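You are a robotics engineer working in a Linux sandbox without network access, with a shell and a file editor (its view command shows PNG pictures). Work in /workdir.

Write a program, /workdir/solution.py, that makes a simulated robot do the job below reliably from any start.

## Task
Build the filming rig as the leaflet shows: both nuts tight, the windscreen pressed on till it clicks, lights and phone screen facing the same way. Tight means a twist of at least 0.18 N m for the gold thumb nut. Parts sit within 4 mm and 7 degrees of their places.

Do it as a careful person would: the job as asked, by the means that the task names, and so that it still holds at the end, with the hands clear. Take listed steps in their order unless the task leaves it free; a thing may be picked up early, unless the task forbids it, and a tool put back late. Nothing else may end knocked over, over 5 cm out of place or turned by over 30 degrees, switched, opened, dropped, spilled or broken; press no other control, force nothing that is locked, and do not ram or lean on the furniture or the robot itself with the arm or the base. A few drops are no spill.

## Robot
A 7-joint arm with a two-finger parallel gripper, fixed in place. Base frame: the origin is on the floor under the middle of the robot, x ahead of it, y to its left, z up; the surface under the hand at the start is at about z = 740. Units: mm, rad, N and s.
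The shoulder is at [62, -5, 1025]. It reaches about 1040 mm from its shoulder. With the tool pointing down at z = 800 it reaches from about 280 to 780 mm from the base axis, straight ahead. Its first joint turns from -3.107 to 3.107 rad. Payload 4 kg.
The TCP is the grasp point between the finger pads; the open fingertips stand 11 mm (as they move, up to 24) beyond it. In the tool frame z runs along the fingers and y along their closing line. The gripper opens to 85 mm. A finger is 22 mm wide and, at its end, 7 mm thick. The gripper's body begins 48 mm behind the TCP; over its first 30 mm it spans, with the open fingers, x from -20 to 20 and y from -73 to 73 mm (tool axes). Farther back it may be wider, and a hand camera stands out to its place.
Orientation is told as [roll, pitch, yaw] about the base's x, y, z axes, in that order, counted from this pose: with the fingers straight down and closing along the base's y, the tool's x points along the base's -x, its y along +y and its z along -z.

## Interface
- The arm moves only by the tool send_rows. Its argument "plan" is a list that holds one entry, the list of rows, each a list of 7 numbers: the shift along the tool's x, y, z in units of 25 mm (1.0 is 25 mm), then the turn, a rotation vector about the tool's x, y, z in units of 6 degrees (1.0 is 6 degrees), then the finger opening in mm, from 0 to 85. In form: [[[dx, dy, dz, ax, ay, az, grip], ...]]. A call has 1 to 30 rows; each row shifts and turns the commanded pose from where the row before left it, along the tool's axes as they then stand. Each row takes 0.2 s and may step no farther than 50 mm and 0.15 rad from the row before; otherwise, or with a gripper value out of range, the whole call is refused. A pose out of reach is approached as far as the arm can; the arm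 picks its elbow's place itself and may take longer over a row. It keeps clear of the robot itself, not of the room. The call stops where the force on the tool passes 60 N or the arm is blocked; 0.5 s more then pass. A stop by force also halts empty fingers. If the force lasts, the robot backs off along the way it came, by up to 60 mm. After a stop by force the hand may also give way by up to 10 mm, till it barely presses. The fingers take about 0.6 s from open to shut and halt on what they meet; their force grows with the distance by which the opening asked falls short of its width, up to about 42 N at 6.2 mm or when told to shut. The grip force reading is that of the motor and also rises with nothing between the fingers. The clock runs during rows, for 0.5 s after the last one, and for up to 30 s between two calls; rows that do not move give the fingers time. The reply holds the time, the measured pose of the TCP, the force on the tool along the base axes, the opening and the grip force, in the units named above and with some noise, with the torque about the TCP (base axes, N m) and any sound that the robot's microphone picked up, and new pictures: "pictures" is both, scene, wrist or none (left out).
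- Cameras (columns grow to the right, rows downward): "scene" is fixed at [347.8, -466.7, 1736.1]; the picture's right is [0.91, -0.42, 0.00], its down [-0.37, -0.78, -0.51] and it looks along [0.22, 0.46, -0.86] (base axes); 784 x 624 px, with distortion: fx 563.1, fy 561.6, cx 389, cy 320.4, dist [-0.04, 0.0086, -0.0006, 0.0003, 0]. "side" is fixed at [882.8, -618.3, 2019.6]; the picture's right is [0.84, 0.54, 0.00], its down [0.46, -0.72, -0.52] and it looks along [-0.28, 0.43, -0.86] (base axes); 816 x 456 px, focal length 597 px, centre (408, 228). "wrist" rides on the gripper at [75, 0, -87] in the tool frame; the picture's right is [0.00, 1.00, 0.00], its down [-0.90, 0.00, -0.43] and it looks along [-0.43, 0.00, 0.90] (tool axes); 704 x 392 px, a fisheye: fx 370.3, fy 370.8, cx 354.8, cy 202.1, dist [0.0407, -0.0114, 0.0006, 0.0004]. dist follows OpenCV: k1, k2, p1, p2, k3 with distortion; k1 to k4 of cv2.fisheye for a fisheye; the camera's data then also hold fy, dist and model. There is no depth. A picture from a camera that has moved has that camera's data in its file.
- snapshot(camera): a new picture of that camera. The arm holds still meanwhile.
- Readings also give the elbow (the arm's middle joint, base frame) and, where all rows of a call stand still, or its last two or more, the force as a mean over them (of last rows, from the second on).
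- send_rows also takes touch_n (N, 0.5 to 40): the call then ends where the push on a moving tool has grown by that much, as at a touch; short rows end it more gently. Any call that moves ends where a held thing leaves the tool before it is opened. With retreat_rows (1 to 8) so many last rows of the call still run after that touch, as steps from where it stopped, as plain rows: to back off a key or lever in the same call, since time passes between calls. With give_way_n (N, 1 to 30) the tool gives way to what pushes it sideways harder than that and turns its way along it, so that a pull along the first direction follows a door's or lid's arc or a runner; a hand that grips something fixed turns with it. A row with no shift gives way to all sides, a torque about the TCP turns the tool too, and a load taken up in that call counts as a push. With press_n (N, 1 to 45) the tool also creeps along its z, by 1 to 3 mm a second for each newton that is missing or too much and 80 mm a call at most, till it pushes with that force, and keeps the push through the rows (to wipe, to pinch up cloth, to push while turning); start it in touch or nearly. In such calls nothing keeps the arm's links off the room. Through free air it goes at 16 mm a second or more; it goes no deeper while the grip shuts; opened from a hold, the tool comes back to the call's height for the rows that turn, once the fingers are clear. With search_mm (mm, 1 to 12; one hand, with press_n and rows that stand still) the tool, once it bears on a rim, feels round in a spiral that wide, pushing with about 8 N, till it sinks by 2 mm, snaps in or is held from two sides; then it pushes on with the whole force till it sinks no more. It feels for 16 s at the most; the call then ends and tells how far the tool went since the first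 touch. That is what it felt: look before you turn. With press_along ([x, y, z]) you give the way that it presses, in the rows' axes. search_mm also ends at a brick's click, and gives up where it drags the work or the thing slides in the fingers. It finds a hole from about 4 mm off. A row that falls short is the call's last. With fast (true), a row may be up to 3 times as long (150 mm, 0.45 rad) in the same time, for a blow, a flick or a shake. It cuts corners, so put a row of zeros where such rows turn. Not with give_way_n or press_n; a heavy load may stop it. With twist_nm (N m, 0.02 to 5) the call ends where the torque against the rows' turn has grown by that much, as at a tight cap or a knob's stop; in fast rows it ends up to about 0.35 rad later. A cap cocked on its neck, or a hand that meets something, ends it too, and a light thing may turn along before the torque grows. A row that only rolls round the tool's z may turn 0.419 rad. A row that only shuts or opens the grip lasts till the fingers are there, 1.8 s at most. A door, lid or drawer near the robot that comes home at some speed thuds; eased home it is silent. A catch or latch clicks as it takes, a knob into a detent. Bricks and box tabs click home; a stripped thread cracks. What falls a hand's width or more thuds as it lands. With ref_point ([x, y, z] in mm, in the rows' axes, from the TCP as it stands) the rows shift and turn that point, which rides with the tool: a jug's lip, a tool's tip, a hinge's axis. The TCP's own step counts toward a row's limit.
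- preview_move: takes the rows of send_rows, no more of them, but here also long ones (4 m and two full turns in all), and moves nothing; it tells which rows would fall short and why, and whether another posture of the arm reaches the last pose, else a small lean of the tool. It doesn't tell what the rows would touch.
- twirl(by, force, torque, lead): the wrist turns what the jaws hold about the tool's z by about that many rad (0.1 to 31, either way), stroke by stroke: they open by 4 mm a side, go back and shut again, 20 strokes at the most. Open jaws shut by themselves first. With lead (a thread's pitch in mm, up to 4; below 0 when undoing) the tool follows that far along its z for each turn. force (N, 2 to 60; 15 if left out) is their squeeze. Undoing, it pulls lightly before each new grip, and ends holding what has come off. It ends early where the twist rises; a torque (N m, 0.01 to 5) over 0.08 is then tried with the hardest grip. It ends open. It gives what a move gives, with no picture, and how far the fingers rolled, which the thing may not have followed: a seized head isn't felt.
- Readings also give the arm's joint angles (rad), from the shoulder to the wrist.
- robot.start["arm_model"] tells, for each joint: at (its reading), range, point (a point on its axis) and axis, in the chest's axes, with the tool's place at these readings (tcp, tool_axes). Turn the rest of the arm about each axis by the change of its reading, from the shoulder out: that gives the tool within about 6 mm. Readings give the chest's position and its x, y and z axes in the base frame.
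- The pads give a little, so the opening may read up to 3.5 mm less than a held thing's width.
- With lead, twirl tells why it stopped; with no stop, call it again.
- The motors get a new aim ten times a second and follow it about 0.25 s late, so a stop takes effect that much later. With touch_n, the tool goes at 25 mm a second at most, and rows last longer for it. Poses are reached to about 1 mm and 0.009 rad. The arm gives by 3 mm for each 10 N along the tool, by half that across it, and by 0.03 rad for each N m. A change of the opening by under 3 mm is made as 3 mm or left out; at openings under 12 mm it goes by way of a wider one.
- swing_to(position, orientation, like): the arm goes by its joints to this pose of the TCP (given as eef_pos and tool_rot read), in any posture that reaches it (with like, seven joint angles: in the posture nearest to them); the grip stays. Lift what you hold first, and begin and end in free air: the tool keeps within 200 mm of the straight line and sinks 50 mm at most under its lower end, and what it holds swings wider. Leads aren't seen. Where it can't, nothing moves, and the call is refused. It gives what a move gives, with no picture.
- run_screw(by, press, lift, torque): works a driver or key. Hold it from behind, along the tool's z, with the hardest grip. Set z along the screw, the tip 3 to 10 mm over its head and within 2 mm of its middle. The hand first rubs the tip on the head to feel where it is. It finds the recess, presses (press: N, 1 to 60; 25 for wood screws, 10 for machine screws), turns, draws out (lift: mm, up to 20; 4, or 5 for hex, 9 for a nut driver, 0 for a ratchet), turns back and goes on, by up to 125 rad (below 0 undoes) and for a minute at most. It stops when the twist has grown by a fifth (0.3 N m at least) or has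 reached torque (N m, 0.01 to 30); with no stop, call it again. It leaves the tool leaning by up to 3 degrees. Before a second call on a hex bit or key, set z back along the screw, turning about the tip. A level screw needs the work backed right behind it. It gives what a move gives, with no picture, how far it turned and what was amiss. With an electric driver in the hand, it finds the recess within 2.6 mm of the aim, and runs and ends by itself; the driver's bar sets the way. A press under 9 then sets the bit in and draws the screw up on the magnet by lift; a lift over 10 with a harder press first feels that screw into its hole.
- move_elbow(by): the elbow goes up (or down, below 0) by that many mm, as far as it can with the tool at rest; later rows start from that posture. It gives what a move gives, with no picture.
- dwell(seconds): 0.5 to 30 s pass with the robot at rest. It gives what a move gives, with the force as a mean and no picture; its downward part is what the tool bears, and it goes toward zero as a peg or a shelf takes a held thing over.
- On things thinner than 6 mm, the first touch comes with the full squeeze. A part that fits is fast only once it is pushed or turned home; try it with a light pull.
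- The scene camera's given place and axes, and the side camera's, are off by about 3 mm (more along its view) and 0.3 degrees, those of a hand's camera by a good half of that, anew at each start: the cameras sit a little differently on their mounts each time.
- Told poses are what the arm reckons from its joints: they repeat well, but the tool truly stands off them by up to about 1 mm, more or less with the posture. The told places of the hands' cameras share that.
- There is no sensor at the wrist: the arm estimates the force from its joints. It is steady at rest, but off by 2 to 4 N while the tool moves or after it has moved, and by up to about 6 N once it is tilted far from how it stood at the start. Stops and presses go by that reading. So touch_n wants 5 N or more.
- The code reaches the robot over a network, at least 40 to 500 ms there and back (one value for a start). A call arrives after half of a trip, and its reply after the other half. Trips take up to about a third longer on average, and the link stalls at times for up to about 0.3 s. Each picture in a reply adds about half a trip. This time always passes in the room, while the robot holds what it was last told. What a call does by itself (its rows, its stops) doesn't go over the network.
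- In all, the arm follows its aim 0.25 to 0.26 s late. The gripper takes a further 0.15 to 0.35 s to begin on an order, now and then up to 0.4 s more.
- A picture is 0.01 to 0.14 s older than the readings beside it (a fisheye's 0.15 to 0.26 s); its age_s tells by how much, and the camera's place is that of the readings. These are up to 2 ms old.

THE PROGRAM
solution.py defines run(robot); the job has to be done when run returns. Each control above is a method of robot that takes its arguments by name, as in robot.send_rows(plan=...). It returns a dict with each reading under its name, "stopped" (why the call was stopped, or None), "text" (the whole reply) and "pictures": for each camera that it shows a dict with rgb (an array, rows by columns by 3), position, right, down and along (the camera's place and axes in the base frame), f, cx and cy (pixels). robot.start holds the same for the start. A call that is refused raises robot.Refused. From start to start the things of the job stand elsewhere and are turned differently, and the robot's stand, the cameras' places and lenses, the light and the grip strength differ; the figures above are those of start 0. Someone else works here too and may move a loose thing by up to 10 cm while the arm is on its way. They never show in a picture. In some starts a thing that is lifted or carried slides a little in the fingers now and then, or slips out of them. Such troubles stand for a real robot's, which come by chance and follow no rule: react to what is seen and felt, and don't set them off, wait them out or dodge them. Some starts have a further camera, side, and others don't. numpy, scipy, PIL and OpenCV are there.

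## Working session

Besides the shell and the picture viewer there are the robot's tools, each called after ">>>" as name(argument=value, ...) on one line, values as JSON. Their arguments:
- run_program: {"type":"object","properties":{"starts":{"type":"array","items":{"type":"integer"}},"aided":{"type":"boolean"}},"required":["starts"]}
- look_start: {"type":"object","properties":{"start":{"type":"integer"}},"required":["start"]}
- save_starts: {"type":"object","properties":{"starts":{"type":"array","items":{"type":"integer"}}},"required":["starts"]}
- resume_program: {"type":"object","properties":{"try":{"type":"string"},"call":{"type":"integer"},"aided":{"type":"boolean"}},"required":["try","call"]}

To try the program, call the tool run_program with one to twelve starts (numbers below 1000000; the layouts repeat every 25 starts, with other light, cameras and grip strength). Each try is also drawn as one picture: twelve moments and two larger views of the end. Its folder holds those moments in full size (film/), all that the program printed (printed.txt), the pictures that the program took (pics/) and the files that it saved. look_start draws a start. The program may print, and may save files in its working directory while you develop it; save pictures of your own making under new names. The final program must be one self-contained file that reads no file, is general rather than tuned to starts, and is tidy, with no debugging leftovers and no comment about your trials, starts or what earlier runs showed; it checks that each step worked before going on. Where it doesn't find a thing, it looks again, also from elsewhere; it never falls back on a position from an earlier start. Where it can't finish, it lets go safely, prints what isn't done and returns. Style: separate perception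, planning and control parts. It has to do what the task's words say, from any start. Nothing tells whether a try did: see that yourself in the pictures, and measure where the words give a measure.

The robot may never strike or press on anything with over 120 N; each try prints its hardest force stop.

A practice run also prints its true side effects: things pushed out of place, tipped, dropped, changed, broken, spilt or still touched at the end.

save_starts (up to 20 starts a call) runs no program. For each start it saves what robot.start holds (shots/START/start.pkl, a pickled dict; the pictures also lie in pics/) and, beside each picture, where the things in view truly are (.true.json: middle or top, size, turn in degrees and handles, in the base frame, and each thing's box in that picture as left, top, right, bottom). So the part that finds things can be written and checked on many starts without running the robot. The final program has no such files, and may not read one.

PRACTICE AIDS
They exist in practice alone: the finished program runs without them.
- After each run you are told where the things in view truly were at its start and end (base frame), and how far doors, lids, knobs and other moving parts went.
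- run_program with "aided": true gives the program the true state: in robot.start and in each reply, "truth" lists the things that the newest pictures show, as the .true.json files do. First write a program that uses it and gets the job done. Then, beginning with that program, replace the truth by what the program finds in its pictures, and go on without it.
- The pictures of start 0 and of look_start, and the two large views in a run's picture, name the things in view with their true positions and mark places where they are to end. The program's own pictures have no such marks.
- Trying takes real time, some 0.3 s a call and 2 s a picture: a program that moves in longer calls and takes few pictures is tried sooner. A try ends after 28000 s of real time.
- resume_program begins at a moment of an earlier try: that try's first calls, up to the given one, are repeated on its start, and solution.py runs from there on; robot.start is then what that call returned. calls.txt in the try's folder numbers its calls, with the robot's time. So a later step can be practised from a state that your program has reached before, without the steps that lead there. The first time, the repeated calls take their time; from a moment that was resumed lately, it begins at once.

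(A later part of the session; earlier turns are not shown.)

View /workdir/runs/053_start318/film.png

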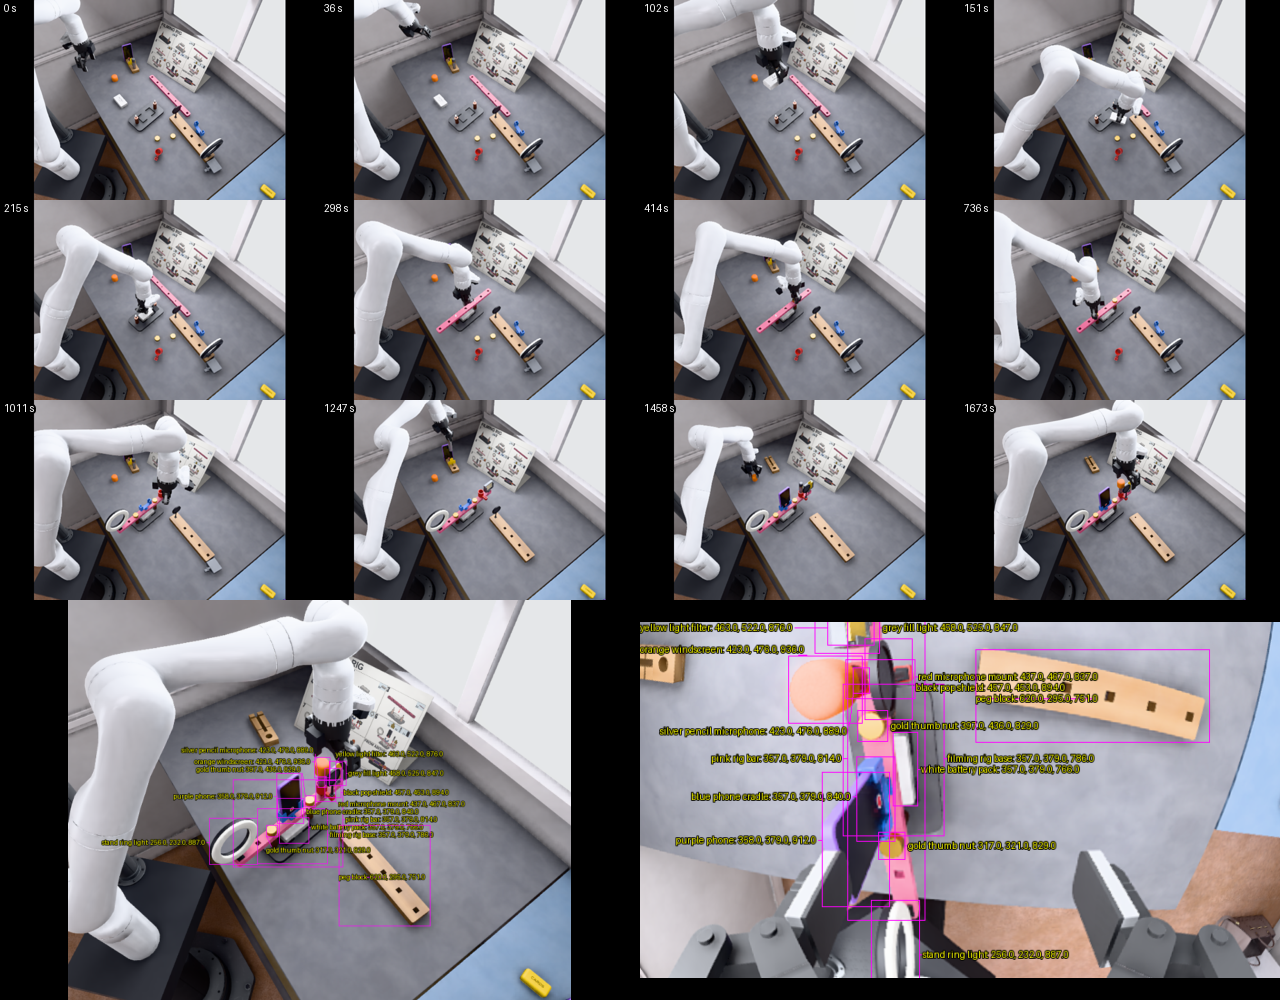

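View /workdir/runs/053_start320/film.png

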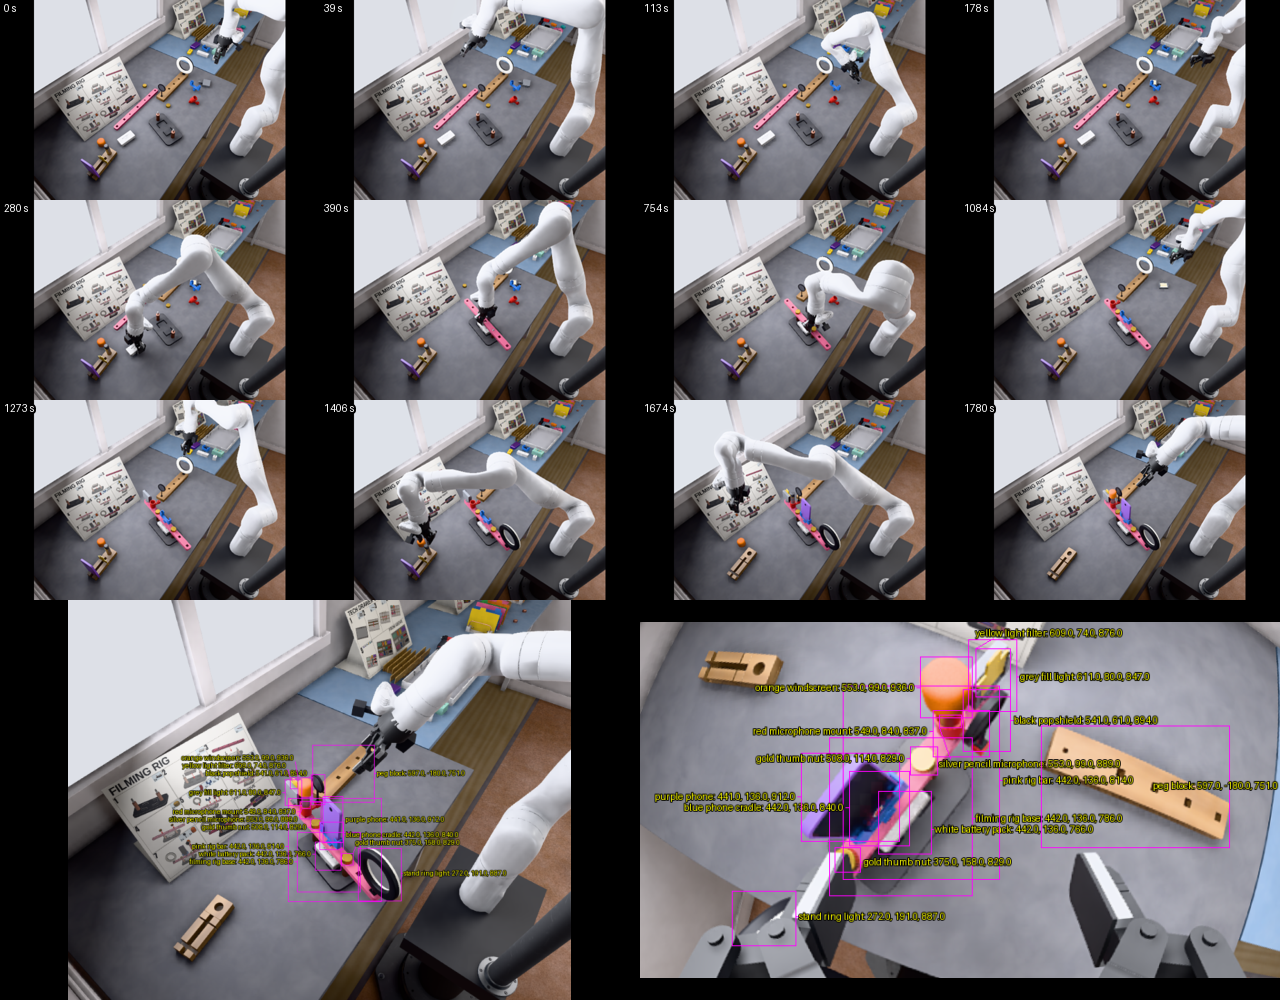

